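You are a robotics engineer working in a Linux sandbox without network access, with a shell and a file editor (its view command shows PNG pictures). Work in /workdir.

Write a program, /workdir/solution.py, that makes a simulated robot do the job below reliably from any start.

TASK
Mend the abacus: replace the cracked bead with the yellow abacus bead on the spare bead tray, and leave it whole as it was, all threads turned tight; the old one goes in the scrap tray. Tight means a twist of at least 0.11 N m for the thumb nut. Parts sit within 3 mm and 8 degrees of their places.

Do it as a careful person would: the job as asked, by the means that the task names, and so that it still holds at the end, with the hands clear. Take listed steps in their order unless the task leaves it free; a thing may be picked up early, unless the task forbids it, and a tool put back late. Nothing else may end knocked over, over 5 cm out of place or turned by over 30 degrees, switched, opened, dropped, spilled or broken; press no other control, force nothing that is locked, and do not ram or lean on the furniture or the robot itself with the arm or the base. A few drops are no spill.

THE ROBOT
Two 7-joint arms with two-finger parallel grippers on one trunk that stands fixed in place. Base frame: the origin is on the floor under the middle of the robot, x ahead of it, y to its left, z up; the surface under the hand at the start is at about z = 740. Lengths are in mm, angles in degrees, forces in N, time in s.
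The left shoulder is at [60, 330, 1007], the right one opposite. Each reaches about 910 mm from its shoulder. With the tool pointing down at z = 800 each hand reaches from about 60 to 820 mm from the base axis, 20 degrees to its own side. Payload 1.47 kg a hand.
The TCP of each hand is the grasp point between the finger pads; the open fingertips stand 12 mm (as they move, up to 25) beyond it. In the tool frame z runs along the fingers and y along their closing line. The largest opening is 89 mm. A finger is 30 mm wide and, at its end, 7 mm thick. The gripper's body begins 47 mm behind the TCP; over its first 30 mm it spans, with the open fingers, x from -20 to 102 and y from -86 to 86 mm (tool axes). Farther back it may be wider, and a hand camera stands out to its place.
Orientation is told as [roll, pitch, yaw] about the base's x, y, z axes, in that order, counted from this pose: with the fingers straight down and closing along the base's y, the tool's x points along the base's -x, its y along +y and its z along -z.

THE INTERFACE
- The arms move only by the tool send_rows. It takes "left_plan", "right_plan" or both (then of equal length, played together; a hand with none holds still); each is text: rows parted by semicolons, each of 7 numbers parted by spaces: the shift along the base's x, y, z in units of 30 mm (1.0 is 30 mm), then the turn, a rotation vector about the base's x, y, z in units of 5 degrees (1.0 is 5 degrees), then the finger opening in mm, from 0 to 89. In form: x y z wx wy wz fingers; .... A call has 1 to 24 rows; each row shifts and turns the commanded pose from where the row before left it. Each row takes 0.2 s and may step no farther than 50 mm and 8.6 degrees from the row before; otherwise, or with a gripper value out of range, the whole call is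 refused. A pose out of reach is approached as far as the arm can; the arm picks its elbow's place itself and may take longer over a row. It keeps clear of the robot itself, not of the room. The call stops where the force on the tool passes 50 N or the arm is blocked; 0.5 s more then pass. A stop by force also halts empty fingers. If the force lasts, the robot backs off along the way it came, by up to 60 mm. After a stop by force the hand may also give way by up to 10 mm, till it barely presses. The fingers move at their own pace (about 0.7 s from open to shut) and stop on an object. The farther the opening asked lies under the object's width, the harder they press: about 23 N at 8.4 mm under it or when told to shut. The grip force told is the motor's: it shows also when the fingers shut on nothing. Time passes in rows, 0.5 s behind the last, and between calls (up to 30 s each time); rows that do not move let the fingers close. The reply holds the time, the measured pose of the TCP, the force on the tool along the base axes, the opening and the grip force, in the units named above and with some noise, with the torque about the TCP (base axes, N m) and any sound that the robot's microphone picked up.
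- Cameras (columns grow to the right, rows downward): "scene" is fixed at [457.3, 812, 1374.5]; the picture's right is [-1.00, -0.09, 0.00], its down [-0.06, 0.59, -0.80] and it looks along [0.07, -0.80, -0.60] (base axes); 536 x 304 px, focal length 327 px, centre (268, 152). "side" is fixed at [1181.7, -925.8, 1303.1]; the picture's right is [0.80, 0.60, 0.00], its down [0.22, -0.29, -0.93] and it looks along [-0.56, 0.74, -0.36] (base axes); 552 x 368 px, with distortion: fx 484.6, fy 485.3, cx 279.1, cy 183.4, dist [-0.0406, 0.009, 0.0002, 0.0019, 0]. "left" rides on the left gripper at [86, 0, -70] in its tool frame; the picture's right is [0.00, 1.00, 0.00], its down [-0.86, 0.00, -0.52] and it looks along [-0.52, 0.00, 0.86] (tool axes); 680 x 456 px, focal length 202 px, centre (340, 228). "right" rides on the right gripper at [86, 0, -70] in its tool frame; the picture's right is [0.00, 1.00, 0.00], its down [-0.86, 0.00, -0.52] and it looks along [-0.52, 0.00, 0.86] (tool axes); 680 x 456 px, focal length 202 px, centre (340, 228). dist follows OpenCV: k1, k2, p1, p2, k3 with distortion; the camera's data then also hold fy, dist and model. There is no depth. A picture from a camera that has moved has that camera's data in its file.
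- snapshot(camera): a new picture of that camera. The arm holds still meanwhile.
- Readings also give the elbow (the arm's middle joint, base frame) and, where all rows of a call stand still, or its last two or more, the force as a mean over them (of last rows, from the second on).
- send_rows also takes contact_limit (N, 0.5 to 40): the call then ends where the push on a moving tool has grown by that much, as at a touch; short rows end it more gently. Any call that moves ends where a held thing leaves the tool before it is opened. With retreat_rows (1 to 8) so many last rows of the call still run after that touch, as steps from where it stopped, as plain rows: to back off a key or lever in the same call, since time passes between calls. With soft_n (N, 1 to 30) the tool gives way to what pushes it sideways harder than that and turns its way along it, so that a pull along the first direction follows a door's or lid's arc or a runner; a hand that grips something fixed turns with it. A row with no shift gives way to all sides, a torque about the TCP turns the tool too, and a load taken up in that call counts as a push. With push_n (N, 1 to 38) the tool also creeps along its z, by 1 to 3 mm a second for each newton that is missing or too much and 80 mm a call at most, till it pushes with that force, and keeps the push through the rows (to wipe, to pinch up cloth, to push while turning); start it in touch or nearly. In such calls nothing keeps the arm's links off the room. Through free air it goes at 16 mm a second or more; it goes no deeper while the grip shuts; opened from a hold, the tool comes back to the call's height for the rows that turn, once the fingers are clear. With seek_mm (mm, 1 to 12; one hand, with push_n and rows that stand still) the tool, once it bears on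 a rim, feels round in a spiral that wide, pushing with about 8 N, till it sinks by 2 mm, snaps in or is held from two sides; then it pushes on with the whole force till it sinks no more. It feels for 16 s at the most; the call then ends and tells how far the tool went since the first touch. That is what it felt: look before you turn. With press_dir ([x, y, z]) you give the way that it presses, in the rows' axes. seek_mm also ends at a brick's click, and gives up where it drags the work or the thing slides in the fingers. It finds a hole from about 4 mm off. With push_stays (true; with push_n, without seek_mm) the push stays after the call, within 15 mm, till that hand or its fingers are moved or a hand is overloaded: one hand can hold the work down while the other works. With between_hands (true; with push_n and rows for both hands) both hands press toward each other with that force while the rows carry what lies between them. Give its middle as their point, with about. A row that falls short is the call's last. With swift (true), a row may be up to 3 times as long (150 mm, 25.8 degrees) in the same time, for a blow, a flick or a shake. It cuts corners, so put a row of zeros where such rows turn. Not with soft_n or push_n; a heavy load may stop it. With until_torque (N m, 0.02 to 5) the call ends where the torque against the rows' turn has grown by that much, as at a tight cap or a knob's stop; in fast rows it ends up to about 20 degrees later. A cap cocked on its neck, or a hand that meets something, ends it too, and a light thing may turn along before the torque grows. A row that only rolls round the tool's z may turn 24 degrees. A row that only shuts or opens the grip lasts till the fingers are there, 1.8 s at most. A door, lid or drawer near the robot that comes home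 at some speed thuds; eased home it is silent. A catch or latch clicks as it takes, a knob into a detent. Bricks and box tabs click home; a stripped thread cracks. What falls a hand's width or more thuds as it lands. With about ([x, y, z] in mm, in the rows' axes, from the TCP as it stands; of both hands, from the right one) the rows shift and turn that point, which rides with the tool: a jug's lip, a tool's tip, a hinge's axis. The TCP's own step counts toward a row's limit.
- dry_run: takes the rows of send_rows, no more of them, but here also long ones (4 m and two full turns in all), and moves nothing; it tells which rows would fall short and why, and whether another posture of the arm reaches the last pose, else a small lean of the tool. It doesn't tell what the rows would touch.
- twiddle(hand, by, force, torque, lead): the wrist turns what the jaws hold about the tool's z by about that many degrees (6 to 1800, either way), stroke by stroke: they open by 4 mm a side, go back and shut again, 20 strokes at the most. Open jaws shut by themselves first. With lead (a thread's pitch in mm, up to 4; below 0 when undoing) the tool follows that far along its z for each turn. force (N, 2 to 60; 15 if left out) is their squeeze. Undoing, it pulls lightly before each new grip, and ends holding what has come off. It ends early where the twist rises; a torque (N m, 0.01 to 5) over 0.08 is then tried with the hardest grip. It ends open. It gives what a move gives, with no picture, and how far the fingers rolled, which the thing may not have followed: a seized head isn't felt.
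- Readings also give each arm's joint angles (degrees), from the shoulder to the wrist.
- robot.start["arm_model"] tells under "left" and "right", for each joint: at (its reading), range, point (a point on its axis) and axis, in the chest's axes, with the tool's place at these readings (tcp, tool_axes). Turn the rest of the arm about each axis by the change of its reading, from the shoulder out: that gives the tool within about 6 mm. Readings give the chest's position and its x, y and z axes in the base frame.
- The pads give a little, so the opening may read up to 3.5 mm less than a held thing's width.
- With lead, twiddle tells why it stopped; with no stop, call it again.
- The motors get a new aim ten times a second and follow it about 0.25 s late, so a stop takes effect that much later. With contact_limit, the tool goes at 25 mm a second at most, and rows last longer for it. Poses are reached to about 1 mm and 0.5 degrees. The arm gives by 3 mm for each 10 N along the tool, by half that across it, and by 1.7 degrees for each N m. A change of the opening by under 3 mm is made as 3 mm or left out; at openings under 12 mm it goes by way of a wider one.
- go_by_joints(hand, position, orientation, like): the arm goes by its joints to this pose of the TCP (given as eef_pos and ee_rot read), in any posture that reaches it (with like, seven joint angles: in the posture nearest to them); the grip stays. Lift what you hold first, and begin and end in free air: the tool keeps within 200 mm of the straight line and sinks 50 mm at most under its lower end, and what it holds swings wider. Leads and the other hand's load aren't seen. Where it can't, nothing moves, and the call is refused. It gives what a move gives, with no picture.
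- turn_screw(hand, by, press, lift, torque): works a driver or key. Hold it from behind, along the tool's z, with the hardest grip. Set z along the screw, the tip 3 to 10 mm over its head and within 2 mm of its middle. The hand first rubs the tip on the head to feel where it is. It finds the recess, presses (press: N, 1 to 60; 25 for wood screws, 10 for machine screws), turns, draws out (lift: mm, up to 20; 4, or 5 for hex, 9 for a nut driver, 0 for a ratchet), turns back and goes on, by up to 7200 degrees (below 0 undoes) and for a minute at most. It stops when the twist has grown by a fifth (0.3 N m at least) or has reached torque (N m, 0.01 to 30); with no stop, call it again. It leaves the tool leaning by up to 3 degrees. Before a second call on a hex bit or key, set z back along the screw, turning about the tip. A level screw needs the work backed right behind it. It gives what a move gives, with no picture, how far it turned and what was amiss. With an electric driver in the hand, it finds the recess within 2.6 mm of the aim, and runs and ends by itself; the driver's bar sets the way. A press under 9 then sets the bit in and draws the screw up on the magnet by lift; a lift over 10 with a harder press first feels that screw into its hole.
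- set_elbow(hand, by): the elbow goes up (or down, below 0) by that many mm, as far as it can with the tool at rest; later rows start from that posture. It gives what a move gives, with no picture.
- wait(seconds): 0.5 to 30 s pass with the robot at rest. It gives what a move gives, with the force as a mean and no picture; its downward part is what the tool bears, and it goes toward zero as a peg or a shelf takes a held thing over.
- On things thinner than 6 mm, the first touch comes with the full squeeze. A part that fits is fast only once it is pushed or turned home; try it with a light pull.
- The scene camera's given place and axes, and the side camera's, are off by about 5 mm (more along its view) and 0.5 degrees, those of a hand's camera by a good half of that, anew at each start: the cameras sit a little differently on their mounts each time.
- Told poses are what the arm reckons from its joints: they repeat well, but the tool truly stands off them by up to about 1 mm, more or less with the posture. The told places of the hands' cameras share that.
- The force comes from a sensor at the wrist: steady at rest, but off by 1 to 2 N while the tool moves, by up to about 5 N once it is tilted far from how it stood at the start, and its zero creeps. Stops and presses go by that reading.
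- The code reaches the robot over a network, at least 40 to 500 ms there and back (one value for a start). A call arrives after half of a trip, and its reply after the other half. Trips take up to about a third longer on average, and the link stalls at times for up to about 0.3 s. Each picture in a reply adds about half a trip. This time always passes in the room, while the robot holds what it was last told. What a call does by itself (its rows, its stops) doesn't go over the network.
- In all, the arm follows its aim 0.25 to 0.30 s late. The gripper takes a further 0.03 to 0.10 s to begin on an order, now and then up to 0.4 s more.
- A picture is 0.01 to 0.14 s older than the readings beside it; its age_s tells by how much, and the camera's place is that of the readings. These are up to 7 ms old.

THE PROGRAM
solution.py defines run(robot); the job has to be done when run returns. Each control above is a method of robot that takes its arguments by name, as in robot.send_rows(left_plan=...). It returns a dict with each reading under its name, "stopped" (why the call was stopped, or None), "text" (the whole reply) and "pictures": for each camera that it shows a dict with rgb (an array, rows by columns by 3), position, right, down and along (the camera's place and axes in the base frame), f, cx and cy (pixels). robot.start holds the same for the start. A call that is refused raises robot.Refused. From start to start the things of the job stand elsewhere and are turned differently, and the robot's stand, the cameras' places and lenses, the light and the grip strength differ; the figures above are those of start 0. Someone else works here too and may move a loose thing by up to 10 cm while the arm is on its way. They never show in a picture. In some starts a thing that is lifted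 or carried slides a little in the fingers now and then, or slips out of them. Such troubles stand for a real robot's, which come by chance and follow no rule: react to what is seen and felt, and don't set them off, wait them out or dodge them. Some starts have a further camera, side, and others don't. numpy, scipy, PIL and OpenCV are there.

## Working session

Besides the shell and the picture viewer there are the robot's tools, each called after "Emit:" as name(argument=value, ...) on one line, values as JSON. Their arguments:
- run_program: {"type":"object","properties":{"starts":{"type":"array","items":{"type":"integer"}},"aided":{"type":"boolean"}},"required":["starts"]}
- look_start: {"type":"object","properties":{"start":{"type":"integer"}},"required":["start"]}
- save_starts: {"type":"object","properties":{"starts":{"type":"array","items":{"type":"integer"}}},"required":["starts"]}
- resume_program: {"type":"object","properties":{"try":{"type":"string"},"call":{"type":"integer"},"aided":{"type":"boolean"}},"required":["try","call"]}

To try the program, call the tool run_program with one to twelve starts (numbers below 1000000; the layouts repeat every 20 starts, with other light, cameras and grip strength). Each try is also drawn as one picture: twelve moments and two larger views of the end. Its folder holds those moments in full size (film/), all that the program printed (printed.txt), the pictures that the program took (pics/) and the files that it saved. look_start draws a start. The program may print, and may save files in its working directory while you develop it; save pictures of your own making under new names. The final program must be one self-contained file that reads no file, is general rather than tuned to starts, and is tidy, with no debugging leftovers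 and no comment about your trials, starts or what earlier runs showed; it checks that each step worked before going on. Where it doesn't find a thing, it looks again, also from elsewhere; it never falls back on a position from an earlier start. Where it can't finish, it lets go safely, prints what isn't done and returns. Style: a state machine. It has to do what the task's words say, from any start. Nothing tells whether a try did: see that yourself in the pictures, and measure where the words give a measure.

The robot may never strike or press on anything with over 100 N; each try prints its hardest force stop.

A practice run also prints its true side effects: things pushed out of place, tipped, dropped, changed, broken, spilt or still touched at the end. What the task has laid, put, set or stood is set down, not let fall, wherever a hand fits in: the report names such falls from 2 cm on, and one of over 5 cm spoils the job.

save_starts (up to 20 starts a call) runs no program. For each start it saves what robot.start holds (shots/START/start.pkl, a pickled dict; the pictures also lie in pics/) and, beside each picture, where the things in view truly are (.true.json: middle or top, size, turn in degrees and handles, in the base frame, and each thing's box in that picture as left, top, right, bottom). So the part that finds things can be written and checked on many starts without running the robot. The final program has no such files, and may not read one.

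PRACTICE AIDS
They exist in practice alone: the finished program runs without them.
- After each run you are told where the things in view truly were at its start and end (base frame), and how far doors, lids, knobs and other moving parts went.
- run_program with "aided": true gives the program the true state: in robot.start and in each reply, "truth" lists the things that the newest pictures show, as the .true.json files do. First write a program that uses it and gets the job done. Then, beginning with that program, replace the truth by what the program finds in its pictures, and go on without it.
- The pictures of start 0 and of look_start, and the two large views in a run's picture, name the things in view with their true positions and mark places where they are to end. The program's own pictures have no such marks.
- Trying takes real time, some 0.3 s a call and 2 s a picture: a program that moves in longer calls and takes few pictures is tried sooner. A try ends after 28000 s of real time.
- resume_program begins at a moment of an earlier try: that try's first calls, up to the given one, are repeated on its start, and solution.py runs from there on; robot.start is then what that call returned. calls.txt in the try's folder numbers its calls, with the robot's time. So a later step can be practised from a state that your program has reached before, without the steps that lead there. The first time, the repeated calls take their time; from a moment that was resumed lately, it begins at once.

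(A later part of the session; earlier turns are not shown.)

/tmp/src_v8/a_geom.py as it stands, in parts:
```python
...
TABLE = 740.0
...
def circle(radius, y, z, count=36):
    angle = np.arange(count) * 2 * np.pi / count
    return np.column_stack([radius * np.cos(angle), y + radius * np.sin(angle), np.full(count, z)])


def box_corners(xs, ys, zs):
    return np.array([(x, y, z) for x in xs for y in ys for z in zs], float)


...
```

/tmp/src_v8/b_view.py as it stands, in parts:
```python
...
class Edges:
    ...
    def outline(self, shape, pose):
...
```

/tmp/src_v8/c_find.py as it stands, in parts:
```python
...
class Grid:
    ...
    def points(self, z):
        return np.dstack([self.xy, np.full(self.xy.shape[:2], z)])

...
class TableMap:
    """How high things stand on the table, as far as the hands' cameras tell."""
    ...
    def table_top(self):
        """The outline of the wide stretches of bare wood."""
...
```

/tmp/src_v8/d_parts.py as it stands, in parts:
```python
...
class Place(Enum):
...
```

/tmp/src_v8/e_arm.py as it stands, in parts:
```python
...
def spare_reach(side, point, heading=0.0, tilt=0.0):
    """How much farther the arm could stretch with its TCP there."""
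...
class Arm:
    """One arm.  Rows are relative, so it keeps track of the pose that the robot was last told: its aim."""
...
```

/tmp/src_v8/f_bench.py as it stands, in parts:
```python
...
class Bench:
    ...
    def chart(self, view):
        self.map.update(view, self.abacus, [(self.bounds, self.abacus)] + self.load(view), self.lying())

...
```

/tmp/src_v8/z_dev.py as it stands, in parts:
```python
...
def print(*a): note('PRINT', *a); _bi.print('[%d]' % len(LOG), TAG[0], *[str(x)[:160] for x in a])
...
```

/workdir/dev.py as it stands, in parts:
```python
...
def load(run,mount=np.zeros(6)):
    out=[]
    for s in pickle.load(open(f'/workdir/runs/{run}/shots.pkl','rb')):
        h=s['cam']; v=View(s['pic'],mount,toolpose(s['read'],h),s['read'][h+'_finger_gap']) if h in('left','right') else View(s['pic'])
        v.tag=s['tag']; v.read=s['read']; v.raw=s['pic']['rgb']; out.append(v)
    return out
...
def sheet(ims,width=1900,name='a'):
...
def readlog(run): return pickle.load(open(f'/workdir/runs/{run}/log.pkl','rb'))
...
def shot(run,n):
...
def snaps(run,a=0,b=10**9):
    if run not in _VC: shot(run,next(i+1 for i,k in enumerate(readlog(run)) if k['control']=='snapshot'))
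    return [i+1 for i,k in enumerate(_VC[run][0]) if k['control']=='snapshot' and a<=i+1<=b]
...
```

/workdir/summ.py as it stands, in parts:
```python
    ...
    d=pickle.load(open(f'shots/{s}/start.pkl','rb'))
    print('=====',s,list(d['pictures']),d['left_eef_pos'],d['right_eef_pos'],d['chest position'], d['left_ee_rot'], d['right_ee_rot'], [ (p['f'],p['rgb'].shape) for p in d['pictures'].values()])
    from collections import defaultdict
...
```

```bash
cd /workdir; cat runs/028_start113/notes.txt | cut -c1-200 | awk -F'[][ ]' '$2<=22 || $2>=70' | head -70; cat src/f_bench.py
```

```text
[0 0s] == find_abacus: None wall 0
[3 9s]    square_up SQUARE [35.1 27.9 -0.1 62.4 -0.1 89.7  0.2]
[5 10s]    measure_abacus True [623.6 -67.5 740. ] 28.0 s0.86
[5 10s] == survey: left wall 9
[7 11s]    measure_abacus True [623.7 -67.5 740.1] 28.0 s0.88
[15 24s]    refine spare bead [702.5 296.3 744. ] 0.0 s1.00
[15 24s]    sight_scrap_tray [ 613.4 -273.3  740. ]
[15 24s]    sight_scrap_tray [ 608.9 -275.5  740. ]
[15 24s]    calibrate_camera ('left', [-1.86, -0.94, -0.01, 0.26, -0.32, 0.18], array([627.1, -65.9, 740.2]))
[18 32s]    sight_scrap_tray [ 613.5 -274.6  740. ]
[20 35s]    sight_scrap_tray [ 613.2 -281.6  740. ]
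[70 124s]    roll -300 False at [626.6 -65.8 945. ] hd -125 F[ 0.  -0.1 -0.7] Tz 0.00
[72 128s]    roll 300 False at [626.3 -65.  945.6] hd 175 F[-1.4 -1.4  3.9] Tz -0.01
[74 131s]    feel True to [626.2 -65.  953.6] at [626.2 -65.  945.6] F[ 0.7  0.6 -1. ]
[74 131s]    nut_lifts LIFTS False undone 1200
[76 135s]    roll -300 False at [626.  -65.7 945.8] hd -125 F[ 0.2 -0.4 -0.2] Tz 0.01
[78 140s]    roll 300 False at [625.7 -65.  946.6] hd 175 F[-2.6  0.   3.5] Tz -0.01
[80 142s]    feel True to [625.5 -65.1 954.6] at [625.6 -65.  946.6] F[-0.2  0.4 -0.3]
[80 142s]    nut_lifts LIFTS False undone 1500
[82 146s]    roll -300 False at [625.6 -65.6 946.8] hd -125 F[ 0.1  0.1 -0.3] Tz 0.00
[84 151s]    roll 300 False at [625.4 -65.  948. ] hd 175 F[ 0.5 -0.4  3.6] Tz -0.02
[85 153s]    feel True to [625.4 -65.  956. ] at [625.5 -65.  948. ] F[ 0.2 -0.5  0.1]
[85 153s]    nut_lifts LIFTS False undone 1800
[87 157s]    roll -300 False at [625.9 -64.9 946.6] hd -125 F[ 0.1 -0.3 -0.2] Tz 0.01
[89 162s]    roll 300 False at [625.9 -65.  947.6] hd 175 F[-0.2 -1.6  3.7] Tz -0.02
[91 164s]    feel True to [625.8 -65.  955.6] at [625.9 -65.  947.6] F[ 0.6  0.4 -0.3]
[91 164s]    nut_lifts LIFTS False undone 2100
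[93 169s]    roll -300 False at [625.2 -65.5 947.1] hd -125 F[ 0.2 -0.1 -0.6] Tz 0.01
[95 173s]    roll 300 False at [625.2 -64.7 948.3] hd 175 F[ 1.3 -0.7  2.8] Tz 0.00
[97 176s]    feel False to [625.3 -64.7 956.2] at [625.8 -65.4 952.9] F[ 0.2 -0.1 -0.4]
[97 176s]    nut_lifts LIFTS True undone 2340
[98 177s]    feel False to [625.3 -64.7 961.7] at [625.5 -65.7 958. ] F[ 0.2  0.  -0.5]
[98 177s] == park:thumb nut right wall 585
[101 183s]    measure_held [ 2.3  0.1 29.7] [-0.2 -0.2 -0.4] bite 21 s0.79
[104 188s]    feel False to [ 727.8 -257.9  778.7] at [ 727.7 -258.5  777.9] F[ 0.2  0.3 -0.3]
[105 190s]    feel True to [ 727.8 -257.9  755.7] at [ 728.2 -258.5  772. ] F[0.4 0.3 0. ]
[107 192s]    feel False to [ 727.1 -258.2  794.2] at [ 727.7 -258.6  794.4] F[ 0.4  0.2 -0.5]
[108 194s] == take_off:top rail right wall 604
[113 200s]    measure_abacus True [627.2 -65.9 739.7] 27.5 s0.99
[115 201s]    measure_abacus True [627.3 -66.1 739.6] 27.5 s0.99
[117 204s]    feel False to [627.3 -66.1 923.6] at [627.2 -65.8 923. ] F[ 0.3  0.  -0.1]
[118 204s]    measure_abacus True [627.3 -65.7 740. ] 27.5 s0.83
[120 208s]    feel False to [627.3 -66.1 955.4] at [627.3 -66.  955.6] F[ 0.1  0.  -0.8]
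[121 208s]    measure_held [-0.3 -0.5 25.6] [ 0.  -0.1  0.3] bite 12 s0.99
[121 208s] == park:top rail right wall 630
[124 213s]    measure_held [-0.5  0.8 25.3] [ 0.2 -0.1  0.3] bite 12 s0.97
[124 213s] PRINT park: there is no room to set the top rail down
[124 213s] == recover:top rail right wall 639
[124 213s] == park:top rail right wall 639
[124 213s] PRINT park: there is no room to set the top rail down
[124 213s] == recover:top rail right wall 639
[124 213s] == park:top rail right wall 639
[124 213s] PRINT park: there is no room to set the top rail down
[124 213s] == recover:top rail right wall 639
[124 213s] == park:top rail right wall 639
[124 213s] PRINT park: there is no room to set the top rail down
[124 213s] == recover:top rail right wall 639
[124 213s] == park:top rail right wall 639
[124 213s] PRINT park: there is no room to set the top rail down
[124 213s] == recover:top rail right wall 639
[124 213s] == park:top rail right wall 639
[124 213s] PRINT park: there is no room to set the top rail down
[124 213s] == recover:top rail right wall 639
[124 213s] == park:top rail right wall 639
[124 213s] PRINT park: there is no room to set the top rail down
[124 213s] == recover:top rail right wall 639
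[124 213s] == give_up:top rail right wall 639
[124 213s] == recover:top rail right wall 639
[124 213s] == park:top rail right wall 639
[124 213s] PRINT give_up: there is no room to set the top rail down


# ---------------------------------------------------------------- what is known of the bench

NUT_SEAT, THREAD_LENGTH = RAIL_SEAT + BAR_HEIGHT, 6.5
CLEAR_OF_RODS = THREAD_TIP + 8


class Bench:
    """Where everything is, kept up to date from the pictures."""

    def __init__(self):
        low_seat = BASE_TOP + 3 * BEAD_HEIGHT
        self.nut = Nut('thumb nut', nut_shape(), 'black', 0, NUT_SEAT)
        self.rail = Rail('top rail', bar_shape(3.6, 3.6), 'warm', 0, RAIL_SEAT)
        self.beam = Bar('beam', bar_shape(4.3, 7), 'pale', 0, BEAM_SEAT)
        self.reds = [RedBead(f'{name} red bead', bead_shape('red'), 'red', y, BEAM_SEAT + BAR_HEIGHT)
                     for name, y in (('first', ROD_PITCH), ('second', 0), ('third', -ROD_PITCH))]
        self.cracked = LowBead('cracked bead', bead_shape('yellow'), 'yellow', 0, low_seat)
        self.spare = LowBead('spare bead', bead_shape('yellow'), 'yellow', 0, low_seat, Place.UNKNOWN)
        self.upper_parts = [self.nut, self.rail, *self.reds, self.beam]
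        self.parts = self.upper_parts + [self.cracked, self.spare]
        self.frame, self.bounds = frame_shape(), abacus_bounds()
        self.abacus = self.scrap_tray = None
        self.map = TableMap()

    def at(self, *places):
        return [part for part in self.parts if part.place in places]

    @property
    def held(self):
        return next(iter(self.at(Place.HAND)), None)

    def seat(self, part, height=None):
        return self.abacus(part.seat if height is None else at_height(part.seat, height))

    def abacus_shape(self, without=None):
        return self.frame + [solid for part in self.at(Place.ABACUS) if part is not without for solid in part.on_seat()]

    def load(self, view):
        return [(part.shape, view.tool * part.in_hand) for part in self.at(Place.HAND)]

    def lying(self, without=None):
        return [(part.shape, part.pose) for part in self.at(Place.TABLE, Place.SCRAP_TRAY) if part is not without]

    def covers(self, view, without=None):
        return [(self.bounds, self.abacus)] + self.load(view) + self.lying(without)

    def chart(self, view):
        self.map.update(view, self.abacus, [(self.bounds, self.abacus)] + self.load(view), self.lying())

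    def room(self, part=None, tray=None, abacus=True):
        """The free space for that part, with the places kept for the others taken."""
        outlines = [other.outline(other.pose if other.place is Place.TABLE else other.spot) for other in self.parts
                    if other is not part and (other.place is Place.TABLE or other.spot is not None)]
        if tray is None and self.scrap_tray is not None:
            outlines.append(self.scrap_tray + circle(60, 0, 0, 12))
        return self.map.room(self.abacus if abacus else None, outlines, tray)

    def measure_abacus(self, view, rough=None):
        """Bring the abacus's pose up to date; tells whether the view shows it near the place expected."""
        shapes = [self.abacus_shape()]
        shapes += [shapes[0] + part.on_seat() for part in self.at(Place.UNKNOWN) if part.pose is not None]
        start, covers = Pose.upright(at_height((rough or self.abacus).p, TABLE), (rough or self.abacus).yaw), self.load(view)
        for searches in ([] if rough else [[(4, 2)]]) + [[(25, 7), (6, 2)]]:
            for shape in shapes:
                pose = start
                for reach, swing in searches:
                    pose = capture([view], shape, pose, reach, swing, covers)
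                pose, share = fit([view], shape, pose, (5, 5, 1, 0, 0, 3), covers)
                if share > 0.6:
                    self.abacus = pose
                    return True
        return False

    def measure_held(self, view):
        """Bring the held part's pose in the hand up to date, if the view shows it well enough."""
        part = self.held
        if part is None:
            return
        pose, doubt = view.tool * part.in_hand, (1, 2 if part.tilt else 0.5, 4, 1 + part.swing, 0, part.swing / 4)
        found = fit([view], part.shape, pose, doubt)
        for enough, reach, axes in ((0.8, 10, (2, 3)), (0.6, 5, (1, 2, 3)), (0.6, 12, (1, 2, 3))):
            if found[1] < enough:
                rough = capture([view], part.shape, pose, reach, part.swing * reach / 5, axes=axes)
                other = fit([view], part.shape, rough, doubt)
                found = other if other[1] > found[1] + 0.1 else found
        if found[1] > 0.45:
            part.in_hand = view.tool.inverse() * found[0]

    def refine(self, part, views, pose, reach):
        """The exact pose of a part that lies near that one, and how well the last view shows it.
        Its height can only be told from more than one view."""
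        covers = self.covers(views[-1], without=part)
        pose = capture(views[-1:], part.shape, pose, reach, part.swing, covers)
        pose, _ = fit(views, part.shape, pose, (3, 3, 5 if views[1:] else 0.5, 0, 0, part.swing), covers)
        return pose, support(views[-1:], part.shape, pose, covers)

    def measure_lying(self, part, views, reach):
        """Bring a lying part's pose up to date; tells whether the last view shows it near the place expected."""
        ray, found = part.pose.p - views[0].camera.p, (None, 0.0)
        for lift in (0, -12, 12, 24) if views[1:] else (0,):
            if found[1] < 0.7 and part.level + lift > TABLE - 5:
                other = self.refine(part, views, part.pose.shifted(ray * lift / ray[2]), reach)
                found = other if other[1] > found[1] else found
        if found[1] > 0.5:
            part.pose = found[0]
        return found[1] > 0.5

    def stances(self, part, view, rough, leans):
        """For each way in which the part may lie near that pose: how well the view shows it, its lean and its pose."""
        kept, options = part.lean, []
        for part.lean in leans:
            for yaw in range(0, 360, 30) if part.on_side else (0,):
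                pose, share = self.refine(part, [view], rough.nudged([0, 0, 0, 0, 0, yaw]), 6)
                options.append((share - 0.08 * (part.lean != kept), part.lean, pose))
        part.lean = kept
        return options

    def sight(self, part, view, centre, reach, fallen=False):
        """Look for a part round that point; tells whether it was found.  The spare is first known by its white tray."""
        yaw, covers, found = part.pose.yaw if part.pose else 0.0, self.covers(view, without=part), []
        for rough in part.search(view, Grid.around(centre, reach, 2.0), covers):
            level = part.level if part.pose is None or apart(rough.p, part.pose.p) < 10 else TABLE
            rough = Pose.upright(at_height(rough.p, level), yaw + wrap(rough.yaw - yaw, 180) * isinstance(part, Bar))
            options = self.stances(part, view, self.perched(part, rough), part.leans if fallen else [part.lean])
            share, lean, pose = max(options, key=itemgetter(0))
            ground = pose(circle(29, 0, 0))
            white = sample(view.colour('pale'), view.project(ground[view.shows(ground, covers)]))
            near = any(spare_reach(side, pose.p + 30 * UP, bearing(pose.p - shoulder), 35) > 0
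                       for side, shoulder in SHOULDERS.items())
            whole = view.inside(view.project(ground)).all()
            if near and whole and (share > 0.68 if part.pose else share > 0.75 and white.sum() > 0.65 * max(len(white), 12)):
                found.append((share - apart(pose.p, centre) / 5000, lean, pose))
        if found:
            _, part.lean, part.pose = max(found, key=itemgetter(0))
            scrapped = part is self.cracked and apart(part.pose.p, self.scrap_tray) < 55
            part.place = Place.SCRAP_TRAY if scrapped else Place.TABLE
        return bool(found)

    def perched(self, part, pose):
        """That pose; but a red bead seen over the parked rail lies on it, and counts as turned like it."""
        rail = self.rail
        if part in self.reds and rail.place is Place.TABLE and all(abs(rail.pose.inverse()(pose.p)[:2]) < (14, 110)):
            return Pose(at_height(pose.p, rail.level + BAR_HEIGHT), rail.pose.R)
        return pose

    def sight_scrap_tray(self, view):
        found = search_scrap_tray(view, [(self.bounds, self.abacus)] + self.load(view))
        if found is not None:
            self.scrap_tray = found
        return found is not None

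    def height_over_seat(self, part, view):
        """How far above its seat the view shows the part, or None if it is not there."""
        covers = [(self.abacus_shape(without=part), self.abacus)]
        heights = np.arange(-15, 11) * part.leeway / 6
        edge_sets = [Edges(view, part.shape, Pose(self.seat(part) + z * UP, self.abacus.R), 2, covers) for z in heights]
        scores = [edges.nearest(np.zeros(len(edges.points)), 1.0)[1].sum() / max(len(edges.points), 8)
                  for edges in edge_sets]
        best = int(np.argmax(scores))
        agree = edge_sets[best].agreement()
        return float(heights[best]) if agree.sum() > 0.5 * max(len(agree), 8) else None
```

View /workdir/runs/028_start113/film.png

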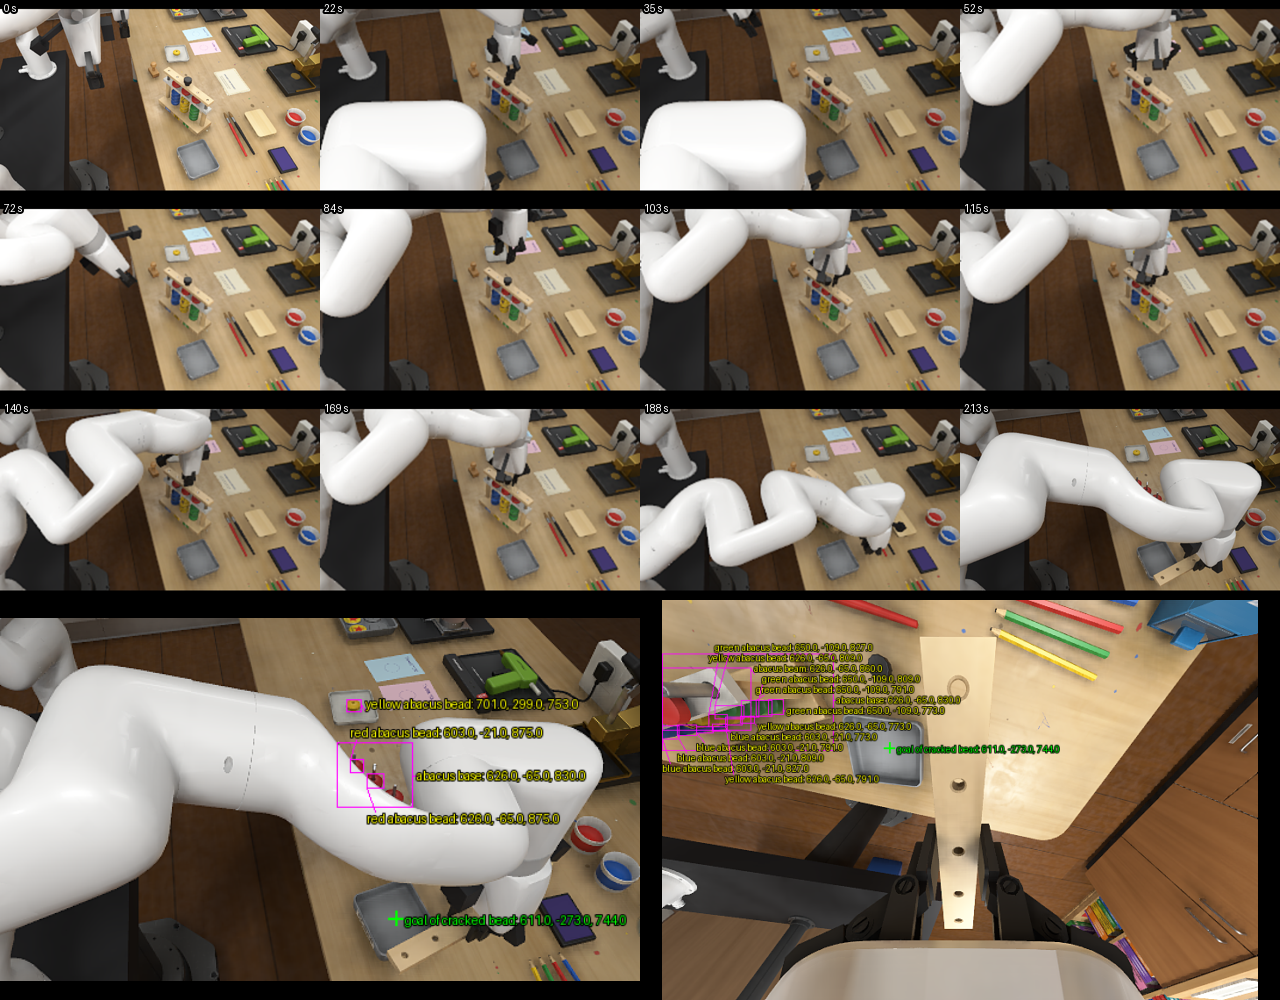

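```bash
cd /workdir && cat src/c_find.py src/d_parts.py; sed -n 20,80p dev.py
```

```text
# ---------------------------------------------------------------- finding things

class Grid:
    """Cells on the table, as a picture whose columns follow x and whose rows follow y."""

    def __init__(self, xs, ys, cell):
        self.origin, self.cell = np.array([xs[0], ys[0]], float), cell
        self.xy = np.stack(np.meshgrid(np.arange(*xs, cell), np.arange(*ys, cell)), axis=-1).astype(float)

    @staticmethod
    def around(point, reach, cell):
        return Grid((point[0] - reach, point[0] + reach), (point[1] - reach, point[1] + reach), cell)

    def points(self, z):
        return np.dstack([self.xy, np.full(self.xy.shape[:2], z)])

    def read(self, layer, points, outside=0.0):
        return sample(layer, (np.asarray(points)[..., :2] - self.origin) / self.cell, outside)

    def slid(self, layer, vector):
        """What the layer holds at that offset from each cell."""
        return self.read(layer, self.xy + vector[:2])

    def blurred(self, layer, width):
        return cv2.GaussianBlur(layer.astype(np.float32), (0, 0), width / self.cell)

    def ring(self, inner, outer):
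        steps = np.arange(-int(outer / self.cell), int(outer / self.cell) + 1) * self.cell
        radius = np.hypot(*np.meshgrid(steps, steps))
        return ((radius >= inner) & (radius <= outer)).astype(np.uint8)

    def ring_mean(self, layer, inner, outer):
        ring = self.ring(inner, outer).astype(np.float32)
        return cv2.filter2D(layer.astype(np.float32), -1, ring / ring.sum(), borderType=cv2.BORDER_CONSTANT)

    def paint(self, layer, points, value):
        """Fill the outline of these points."""
        cells = np.rint((points[:, :2] - self.origin) / self.cell).astype(np.int32)
        cv2.fillConvexPoly(layer, cv2.convexHull(cells), value)

    def peaks(self, score_at, yaws, least, spacing):
        """Up to four poses on the table at which the score peaks, the best first."""
        best, best_yaw = np.zeros(self.xy.shape[:2], np.float32), np.zeros(self.xy.shape[:2])
        for yaw in yaws:
            score = score_at(yaw)
            best_yaw[score > best] = yaw
            best = np.maximum(best, score)
        poses = []
        while len(poses) < 4 and best.max() > least:
            point = self.xy.reshape(-1, 2)[best.argmax()]
            poses.append(Pose.upright(at_height(point, TABLE), best_yaw.flat[best.argmax()]))
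            best[np.linalg.norm(self.xy - point, axis=-1) < spacing] = 0
        return poses


def search_abacus(views):
    """Rough poses of the abacus, from its three coloured stacks of beads."""
    grid = Grid((150, 950), (-550, 550), 5.0)
    stacks = []
    for colour, levels in (('blue', (35, 60, 85)), ('yellow', (35, 50, 70)), ('green', (35, 60, 85))):
        stacks.append([grid.blurred(np.mean([sample(view.colour(colour), view.project(grid.points(TABLE + z)))
                                             for z in levels], axis=0), 7.5) for view in views])

    def score_at(yaw):
        step = towards(yaw + 90) * ROD_PITCH
        return sum(np.cbrt(np.maximum(grid.slid(blue, step) - blue / 2, 0) * yellow
                           * np.maximum(grid.slid(green, -step) - green / 2, 0))
                   for blue, yellow, green in zip(*stacks))

    return grid.peaks(score_at, np.arange(-180, 180, 5.0), 0.12, 60)


def search_round(view, grid, covers, colour, radius, level):
    """Rough places of a round thing of that colour, which is widest at that level."""
    points = grid.points(level)
    pixels, shown = view.project(points), view.shows(points, covers)
    layer, red = (sample(view.colour(name), pixels) * shown for name in (colour, 'red'))
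    score = grid.ring_mean(layer - 3 * red * (colour != 'red'), 0, radius) - 2 * grid.ring_mean(layer, 1.5 * radius, 2 * radius)
    return grid.peaks(lambda yaw: score, [0.0], 0.45, 1.6 * radius)


def search_bar(view, grid, covers, colour):
    """Rough poses of a bar of that colour, from its five dark holes, which also match a hole or two further on."""
    points = grid.points(TABLE + BAR_HEIGHT)
    pixels, shown = view.project(points), view.shows(points, covers)
    light = sample(view.rgb, pixels).mean(axis=-1)
    holes = grid.blurred(ramp(light / (cv2.erode(light, grid.ring(9, 11)) + 1), 0.97, 0.85) * shown, 1.2)
    face = grid.ring_mean(sample(view.colour(colour), pixels) * shown, 0, 8)

    def score_at(yaw):
        along = towards(yaw + 90)
        return np.mean([grid.slid(holes, y * along) for y in (-POST_Y, -ROD_PITCH, 0, ROD_PITCH, POST_Y)], axis=0) \
            * np.mean([grid.slid(face - holes, y * along) for y in (-72, -25, 25, 72)], axis=0)

    return [pose.nudged([0, slip, 0, 0, 0, 0]) for pose in grid.peaks(score_at, np.arange(-90, 90, 2.5), 0.3, 70)[:2]
            for slip in (0, -47, 47, -94, 94)]


def search_scrap_tray(view, covers):
    """The middle of the grey tray that stands free on the table, or None.  Its walls are darker than its floor."""
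    grid = Grid.around(view.camera.p, 1.1 * (view.camera.p[2] - TABLE), 3.0)
    points = grid.points(TABLE + 15)
    pixels, shown = view.project(points), view.shows(points, covers)
    grey, wood = (sample(view.colour(colour), pixels) * shown for colour in ('grey', 'wood'))
    light, wood_around = sample(view.rgb, pixels)[..., 1], grid.ring_mean(wood, 80, 100)
    floor, walls = (grid.ring_mean(light, *radii) * wood_around / (grid.ring_mean(light * wood, 80, 100) + 1)
                    for radii in ((0, 35), (45, 57)))
    free = wood_around > 0.8 * grid.ring_mean(shown, 80, 100)
    likely = (grid.ring_mean(shown, 0, 80) > 0.97) & (grid.ring_mean(grey, 0, 45) > 0.55) \
        & (floor > 0.68) & (floor < 1.15) & (walls < 0.88)
    peaks = grid.peaks(lambda yaw: grid.blurred(shown - wood, 32) * free * (walls > 0.45), [0.0], 0.65, 100)
    return next((pose.p for pose in peaks if grid.read(likely.astype(np.float32), pose.p) > 0.5), None)


class TableMap:
    """How high things stand on the table, as far as the hands' cameras tell."""
    LOW, TALL, ABACUS = 30, 75, 198

    def __init__(self):
        self.grid = Grid((150, 1050), (-750, 1000), 4.0)
        self.height = np.full(self.grid.xy.shape[:2], self.TALL, np.uint8)
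        self.votes_for_table = np.zeros(self.height.shape)

    def update(self, view, abacus, covers, parts):
        """Enter what a view shows; the abacus and the known parts are left out."""
        points = self.grid.points(TABLE)
        near = np.linalg.norm(self.grid.xy - view.camera.p[:2], axis=-1) < 1.2 * (view.camera.p[2] - TABLE)
        shown, open_air = np.zeros_like(near), np.zeros_like(near)
        shown[near] = view.shows(points[near], covers)
        shown = cv2.erode(shown.astype(np.uint8), np.ones((5, 5))) > 0
        open_air[shown] = view.shows(points[shown], parts)
        pixels = view.project(points)
        light = self.grid.blurred(np.log(sample(view.rgb, pixels) + 6), 2.5)
        edge = np.hypot(*(cv2.Sobel(light, -1, *order) for order in ((1, 0), (0, 1)))).max(axis=-1) > 0.8
        foreign = sample(view.colour('wood'), pixels) < 0.5
        tall = cv2.morphologyEx((foreign & (sample(view.colour('pale'), pixels) < 0.5)).astype(np.uint8),
                                cv2.MORPH_OPEN, np.ones((3, 3))) > 0
        busy = (edge | foreign) & ~(cv2.dilate((shown & ~open_air).astype(np.uint8), np.ones((5, 5))) > 0)
        _, labels, sizes, _ = cv2.connectedComponentsWithStats(busy.astype(np.uint8))
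        busy &= sizes[labels, cv2.CC_STAT_AREA] > 25
        self.height[shown] = (busy * np.where(tall, self.TALL, self.LOW))[shown]
        self.votes_for_table[shown] += np.where(busy, -2, 1)[shown]
        self.grid.paint(self.height, abacus(box_corners((-56, 56), (-126, 126), (0,))), 0)

    def table_top(self):
        """The outline of the wide stretches of bare wood."""
        bare = cv2.morphologyEx((self.votes_for_table > 0).astype(np.uint8), cv2.MORPH_OPEN, np.ones((13, 13)))
        _, labels, sizes, _ = cv2.connectedComponentsWithStats(bare)
        wide = (bare > 0) & (sizes[labels, cv2.CC_STAT_AREA] > 1500)
        top = np.zeros_like(self.height)
        if wide.any():
            self.grid.paint(top, self.grid.xy[wide], 1)
        return top

    def room(self, abacus, outlines, tray=None):
        """The free space between the things seen, the abacus and the outlines; a tray at that point is left out."""
        grid, top = self.grid, self.table_top()
        height = self.height * cv2.erode(top, np.ones((5, 5)))
        if tray is not None:
            height[(np.linalg.norm(grid.xy - tray[:2], axis=-1) < 95) & (height == self.LOW)] = 0
        for outline in outlines:
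            grid.paint(height, outline, self.LOW)
        if abacus is not None:
            grid.paint(height, abacus(box_corners((-46, 46), (-118, 118), (0,))), self.ABACUS)
        distance = lambda free: cv2.distanceTransform(free.astype(np.uint8), cv2.DIST_L2, 5).clip(0, 99) * grid.cell
        return Room(grid, distance(top), {level: distance(height < level) - distance(height >= level)
                                          for level in (self.LOW, self.TALL, self.ABACUS)})


class Room:
    """Distances to the table's edge, and to the things that reach each level; within a thing they are negative."""

    def __init__(self, grid, to_edge, to_things):
        self.grid, self.to_edge, self.to_things = grid, to_edge, to_things

    def clearances(self, points, places):
        """For each level and place, how far these points, set down there, stay from the things of that level."""
        return np.array([self.grid.read(distance, places[:, None] + points[points[:, 2] < level + 6], 99.0).min(axis=1)
                         for level, distance in self.to_things.items()])

    def clearance(self, points, places):
        return self.clearances(points, places).min(axis=0)

    def inland(self, points, places):
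        """For each place, how far these points stay from the table's edge."""
        return self.grid.read(self.to_edge, places[:, None] + points).min(axis=1)


# ---------------------------------------------------------------- the parts

TRAY_FLOOR = 4.0


class Place(Enum):
    ABACUS, HAND, TABLE, SCRAP_TRAY, UNKNOWN = range(5)


class Part:
    """A loose part.  Its frame has the origin in the middle of its foot; the fingers close along its x."""
    upright_tilt, toppled_tilt = 0.0, 0.0
    leans, middle = (0,), 0.0  # how far from upright a fall may leave it, and the height of its widest piece
    turns = (90.0, -90.0)      # the hand's headings against the abacus with which it can be gripped there
    leeway = 3.0               # how far above or below its seat a picture may show it
    stations = (0.0,)          # where along it the hand has to fit when it lies on the table

    def __init__(self, name, shape, colour, y, z, place=Place.ABACUS):
        self.name, self.colour, self.place = name, colour, place
        self.shapes, self.lean = {lean: toppled(shape, self.middle, lean) for lean in self.leans}, 0
        self.seat = np.array([0.0, y, z])
        self.pose = None      # where it was last known to lie
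        self.in_hand = None   # its pose in the tool frame
        self.spot = None      # the place on the table that is kept for it
        self.turn = None      # the one of its turns with which it was taken off

    @property
    def shape(self):
        return self.shapes[self.lean]

    @property
    def tilt(self):
        """How the hand leans to grip it."""
        return self.toppled_tilt if self.lean else self.upright_tilt

    @property
    def on_side(self):
        return 0 < self.lean < 180

    @property
    def swing(self):
        """How far its turn about the vertical is searched."""
        return 15.0 if self.on_side else 0.0

    @property
    def seat_opening(self):
        return self.opening

    @property
    def level(self):
        """The height of what it lies on."""
        return TABLE + TRAY_FLOOR if self.pose is None else self.pose.p[2]

    @property
    def bite(self):
        """How far it could slide down before it left the fingertips."""
        return (fingertip(self.width) - self.in_hand(self.shoulder * UP)[2]) / np.cos(np.radians(self.tilt))

    def on_seat(self):
        return [solid.moved(Pose(self.seat)) for solid in self.shapes[0]]

    def tcp(self, foot, heading):
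        """Where the TCP has to be to grip it."""
        return foot + (30 * UP - np.copysign(4.6, self.tilt) * towards(heading) if self.tilt else self.grip_height * UP)

    def hand_around(self, heading):
        """The open hand's points, from the part's foot."""
        return np.vstack([Pose(self.tcp(station * towards(heading), heading), tool_axes(heading, self.tilt))(
            hand_points(self.opening)) for station in self.stations])

    def outline(self, pose):
        """The room that it takes on the table."""
        return pose(circle(24, 0, 0, 12))

    def headings(self, pose):
        """The headings with which it can be taken from the table, and what speaks against each."""
        if self.on_side:
            return [(pose.yaw + 90, 0), (pose.yaw - 90, 30)]
        return [(heading, 0) for heading in np.arange(-180.0, 180.0, 15.0)]


class Nut(Part):
    width, shoulder, opening, grip_height = 27.6, NUT_HEIGHT, 44.0, 31.0
    leans, middle = (0, 68, 90, 180), 19.0

    def search(self, view, grid, covers):
        return search_round(view, grid, covers, self.colour, 14, self.level + 19)


class Bead(Part):
    width, shoulder, opening = 35.0, 12.8, 52.0
    leans, middle = (0, 90), BEAD_HEIGHT / 2

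    def search(self, view, grid, covers):
        return search_round(view, grid, covers, self.colour, 18, self.level + 9)


class RedBead(Bead):
    """It is gripped deeply, with the fingertips on either side of the bar that it lies on."""
    grip_height = 19.5

    def search(self, view, grid, covers):
        return [rough for level in (TABLE, TABLE + BAR_HEIGHT)
                for rough in search_round(view, grid, covers, self.colour, 18, level + 9)]

    def headings(self, pose):
        return Bar.headings(self, pose) if pose.p[2] > TABLE + BAR_HEIGHT / 2 else super().headings(pose)


class LowBead(Bead):
    """It sits so far down its rod that the hand has to lean, with the fingers between the neighbouring beads."""
    upright_tilt, seat_opening, leeway = 35.0, 41.7, 8.0
    turns = (0.0, 180.0)


class Bar(Part):
    width, shoulder, opening, grip_height, swing = 28.0, BAR_HEIGHT, 46.0, 26.0, 4.0

    def search(self, view, grid, covers):
        return search_bar(view, grid, covers, self.colour)

    def outline(self, pose):
        fingers = box_corners((-32, 32), (min(self.stations) - 15, max(self.stations) + 15), (0,))
        return pose(np.vstack([box_corners((-14, 14), np.linspace(-110, 110, 15), (0,)), fingers]))

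    def headings(self, pose):
        return [(pose.yaw + 90, 0), (pose.yaw - 90, 15)]


class Rail(Bar):
    """While it lies on the table, the red beads are kept on it."""
    stations = (72.0, 25.0, -25.0)
        for s in v.hand:
            px=v.project(v.tool(np.vstack([np.linspace(a,b,8) for a in s.corners for b in s.corners]))); px=px[px[:,0]>-900]
            if len(px): cv2.polylines(im,[cv2.convexHull(((px+.5)*sc).astype('i4'))],True,(0,255,255),1)
    if box is None:
        P=np.vstack(P); 
        box=(max(0,P[:,0].min()-pad),max(0,P[:,1].min()-pad),P[:,0].max()+pad,P[:,1].max()+pad) if len(P) else (0,0,680,456)
    l,t,r,b=[int(a*sc) for a in box]; im=im[t:b,l:r].copy()
    cv2.putText(im,getattr(v,'tag','')+' '+text,(3,14),0,0.5,(0,255,255),1); return im
def sheet(ims,width=1900,name='a'):
    rows=[[]]; w=0
    for i in ims:
        i=i[:,:width]
        if w+i.shape[1]>width: rows.append([]); w=0
        rows[-1].append(i); w+=i.shape[1]
    H=[max(i.shape[0] for i in r) for r in rows]; W=np.zeros((sum(H),max(sum(i.shape[1] for i in r) for r in rows),3),'u1'); y=0
    for r,h in zip(rows,H):
        x=0
        for i in r: W[y:y+i.shape[0],x:x+i.shape[1]]=i if i.ndim==3 else i[...,None]; x+=i.shape[1]
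        y+=h
    cv2.imwrite(f'/workdir/v/{name}.png',W[...,::-1])
def truth_abacus(rd):
    t=[t for t in rd['truth'] if t['name']=='abacus base'][0]
    return Pose.upright([*t['centre'][:2],740],t['yaw']+90)
np.set_printoptions(precision=2,suppress=True,linewidth=200)
def start_views(s):
    d=pickle.load(open(f'/workdir/shots/{s}/start.pkl','rb')); out={}
    for c,p in d['pictures'].items():
        v=View(p,np.zeros(6),toolpose(d,c),89) if c in('left','right') else View(p); v.raw=p['rgb']; v.tag=f'{s}{c}'; out[c]=v
    T=[t for f in glob.glob(f'/workdir/shots/{s}/pics/*.true.json') for t in json.load(open(f))['things']]
    return out,T
sh=lambda S,y,z:[s.moved(Pose([0,y,z])) for s in S]
FULL=frame_shape()+bead_shape('yellow',0,78)+sh(bar_shape(4.3,7),0,BEAM_SEAT)+sum([bead_shape('red',y,126) for y in(-50,0,50)],[])+sh(bar_shape(3.6,3.6),0,RAIL_SEAT)+sh(nut_shape(),0,170)
def readlog(run): return pickle.load(open(f'/workdir/runs/{run}/log.pkl','rb'))
def logviews(run,tags=None,mount=None):
    L=readlog(run); F=sorted(glob.glob(f'/workdir/runs/{run}/pics/*.json'),key=lambda f:int(os.path.basename(f).split('_')[0])); M={}
    for f in F:
        j=json.load(open(f)); M[(tuple(np.round(j['position'],1)),j.get('age_s'))]=f[:-4]+'png'
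    out=[]
    for n,k in enumerate(L):
        if k['control']!='snapshot' or (tags and not any(t in k['tag'] for t in tags)): continue
        for c,p in k['pics'].items():
            f=M.get((tuple(np.round(p['position'],1)),p.get('age_s')))
            if f is None: continue
            rgb=cv2.imread(f)[...,::-1]; p={**p,'rgb':rgb}
            v=View(p,k['mounts'].get(c,np.zeros(6)) if mount is None else mount,toolpose(k['read'],c),k['read'][c+'_finger_gap']) if c in('left','right') else View(p)
            v.raw=rgb; v.tag=f"{n+1} {k['tag']}"; v.read=k['read']; v.n=n+1; out.append(v)
    return out
def bench_at(L,n):
    k=L[n-1]; b=Bench(); P=lambda t: None if t is None else Pose(*t); s=k['bench']
    b.abacus=P(s['abacus']); b.scrap_tray=s['tray']
    for p,(pl,pose,ih,seat,spot) in zip(b.parts,s['parts']):
        p.place=Place[pl]; p.pose=P(pose); p.in_hand=P(ih); p.seat=seat; p.spot=P(spot)
    return b
_VC={}
def shot(run,n):
    if run not in _VC:
        M={}
        for f in glob.glob(f'/workdir/runs/{run}/pics/*.json'):
            if f.endswith('true.json'): continue
            j=json.load(open(f)); M.setdefault((tuple(np.round(j['position'],1)),j.get('age_s')),[]).append(f[:-4]+'png')
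        _VC[run]=(readlog(run),M)
```

```bash
cd /workdir && cat > t33.py <<'E'
from dev import *
import dev,sys
class FA:
    facing=Arm.facing; unwound=Arm.unwound; reaches=Arm.reaches
    def __init__(s,side): s.side=side
def charted(run,last):
    """rebuild the map as the program did, from views it charted"""
    L=readlog(run); m=TableMap(); out=None
    for n in snaps(run,0,last):
        tag=L[n-1]['tag']; v,b=shot(run,n)
        if v.tool is None or b.abacus is None: continue
        if tag.startswith(('survey','unscrew','park','perch','pick_up','scrap','fetch')) and v.tool.p[2]>975:
            side='left' if np.allclose(v.tool.p,L[n-1]['read']['left_eef_pos'],atol=1) else 'right'
            nxt=[k['mounts'].get(side) for k in L[n:n+12] if k['mounts'].get(side) is not None]
            if not v.mount.any() and nxt: v.mount=nxt[-1]
            b.map=m; b.chart(v)
        b.map=m; out=b
    return out
def draw(b,text=''):
    m=b.map; top=m.table_top(); im=np.zeros(m.height.shape+(3,),'u1'); im[top>0]=(190,160,110); h=m.height*cv2.erode(top,np.ones((5,5)))
    im[h==30]=(90,90,200); im[h==75]=(200,60,60)
    g=m.grid; im=cv2.resize(im,None,fx=2,fy=2,interpolation=cv2.INTER_NEAREST)
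    P=lambda pts: cv2.convexHull(np.rint((pts[:,:2]-g.origin)/2).astype('i4'))
    cv2.polylines(im,[P(b.abacus(box_corners((-46,46),(-118,118),(0,))))],True,(0,0,0),2)
    if b.scrap_tray is not None: cv2.polylines(im,[P(b.scrap_tray+circle(60,0,0,12))],True,(0,0,0),1)
    for p in b.parts:
        if p.place is Place.TABLE: cv2.polylines(im,[P(p.outline(p.pose))],True,(0,150,0),2)
        if p.spot is not None: cv2.polylines(im,[P(p.outline(p.spot))],True,(255,255,255),1)
    for s,c in (('left',(0,255,255)),('right',(255,0,255))):
        r=spare_reach(s,g.points(TABLE+86)); im[cv2.resize(((r>33)&(r<38)).astype('u1'),None,fx=2,fy=2,interpolation=cv2.INTER_NEAREST)>0]=c
    im=np.ascontiguousarray(im.transpose(1,0,2)[::-1,::-1]); cv2.putText(im,text,(3,14),0,0.5,(0,255,255),1); return im
if __name__=='__main__':
    ims=[]
    for a in sys.argv[1:]:
        run,n=a.split(':'); b=charted(run,int(n)); ims.append(draw(b,a))
    sheet(ims,1800)
E
python3 - <<'E'
import pickle
for s in (113,115):
    L=pickle.load(open(f'/workdir/runs/028_start{s}/log.pkl','rb'))
    print([(n+1,k['tag'][:9]) for n,k in enumerate(L) if k['control']=='snapshot'])
E
python3 t33.py 028_start113:101 028_start113:124 028_start115:122 028_start115:219
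```

```text
[(5, 'find_abac'), (7, 'survey:'), (9, 'survey:'), (11, 'survey:'), (13, 'survey:'), (15, 'survey:'), (18, 'survey:'), (20, 'survey:'), (22, 'survey:'), (24, 'survey:'), (29, 'unscrew:t'), (31, 'unscrew:t'), (33, 'unscrew:t'), (35, 'unscrew:t'), (37, 'unscrew:t'), (40, 'unscrew:t'), (42, 'unscrew:t'), (44, 'unscrew:t'), (46, 'unscrew:t'), (51, 'unscrew:t'), (53, 'unscrew:t'), (56, 'unscrew:t'), (101, 'park:thum'), (113, 'take_off:'), (115, 'take_off:'), (118, 'take_off:'), (121, 'take_off:'), (124, 'park:top ')]
[(5, 'find_abac'), (7, 'survey:'), (9, 'survey:'), (11, 'survey:'), (13, 'survey:'), (15, 'survey:'), (18, 'survey:'), (20, 'survey:'), (22, 'survey:'), (24, 'survey:'), (29, 'unscrew:t'), (31, 'unscrew:t'), (33, 'unscrew:t'), (35, 'unscrew:t'), (37, 'unscrew:t'), (40, 'unscrew:t'), (42, 'unscrew:t'), (44, 'unscrew:t'), (46, 'unscrew:t'), (51, 'unscrew:t'), (53, 'unscrew:t'), (56, 'unscrew:t'), (102, 'park:thum'), (114, 'take_off:'), (116, 'take_off:'), (119, 'take_off:'), (122, 'take_off:'), (125, 'park:top '), (137, 'take_off:'), (140, 'take_off:'), (143, 'take_off:'), (146, 'take_off:'), (149, 'perch:fir'), (160, 'take_off:'), (163, 'take_off:'), (166, 'take_off:'), (169, 'take_off:'), (172, 'perch:sec'), (183, 'take_off:'), (186, 'take_off:'), (189, 'take_off:'), (192, 'take_off:'), (195, 'perch:thi'), (207, 'take_off:'), (210, 'take_off:'), (213, 'take_off:'), (216, 'take_off:'), (219, 'park:beam')]
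```

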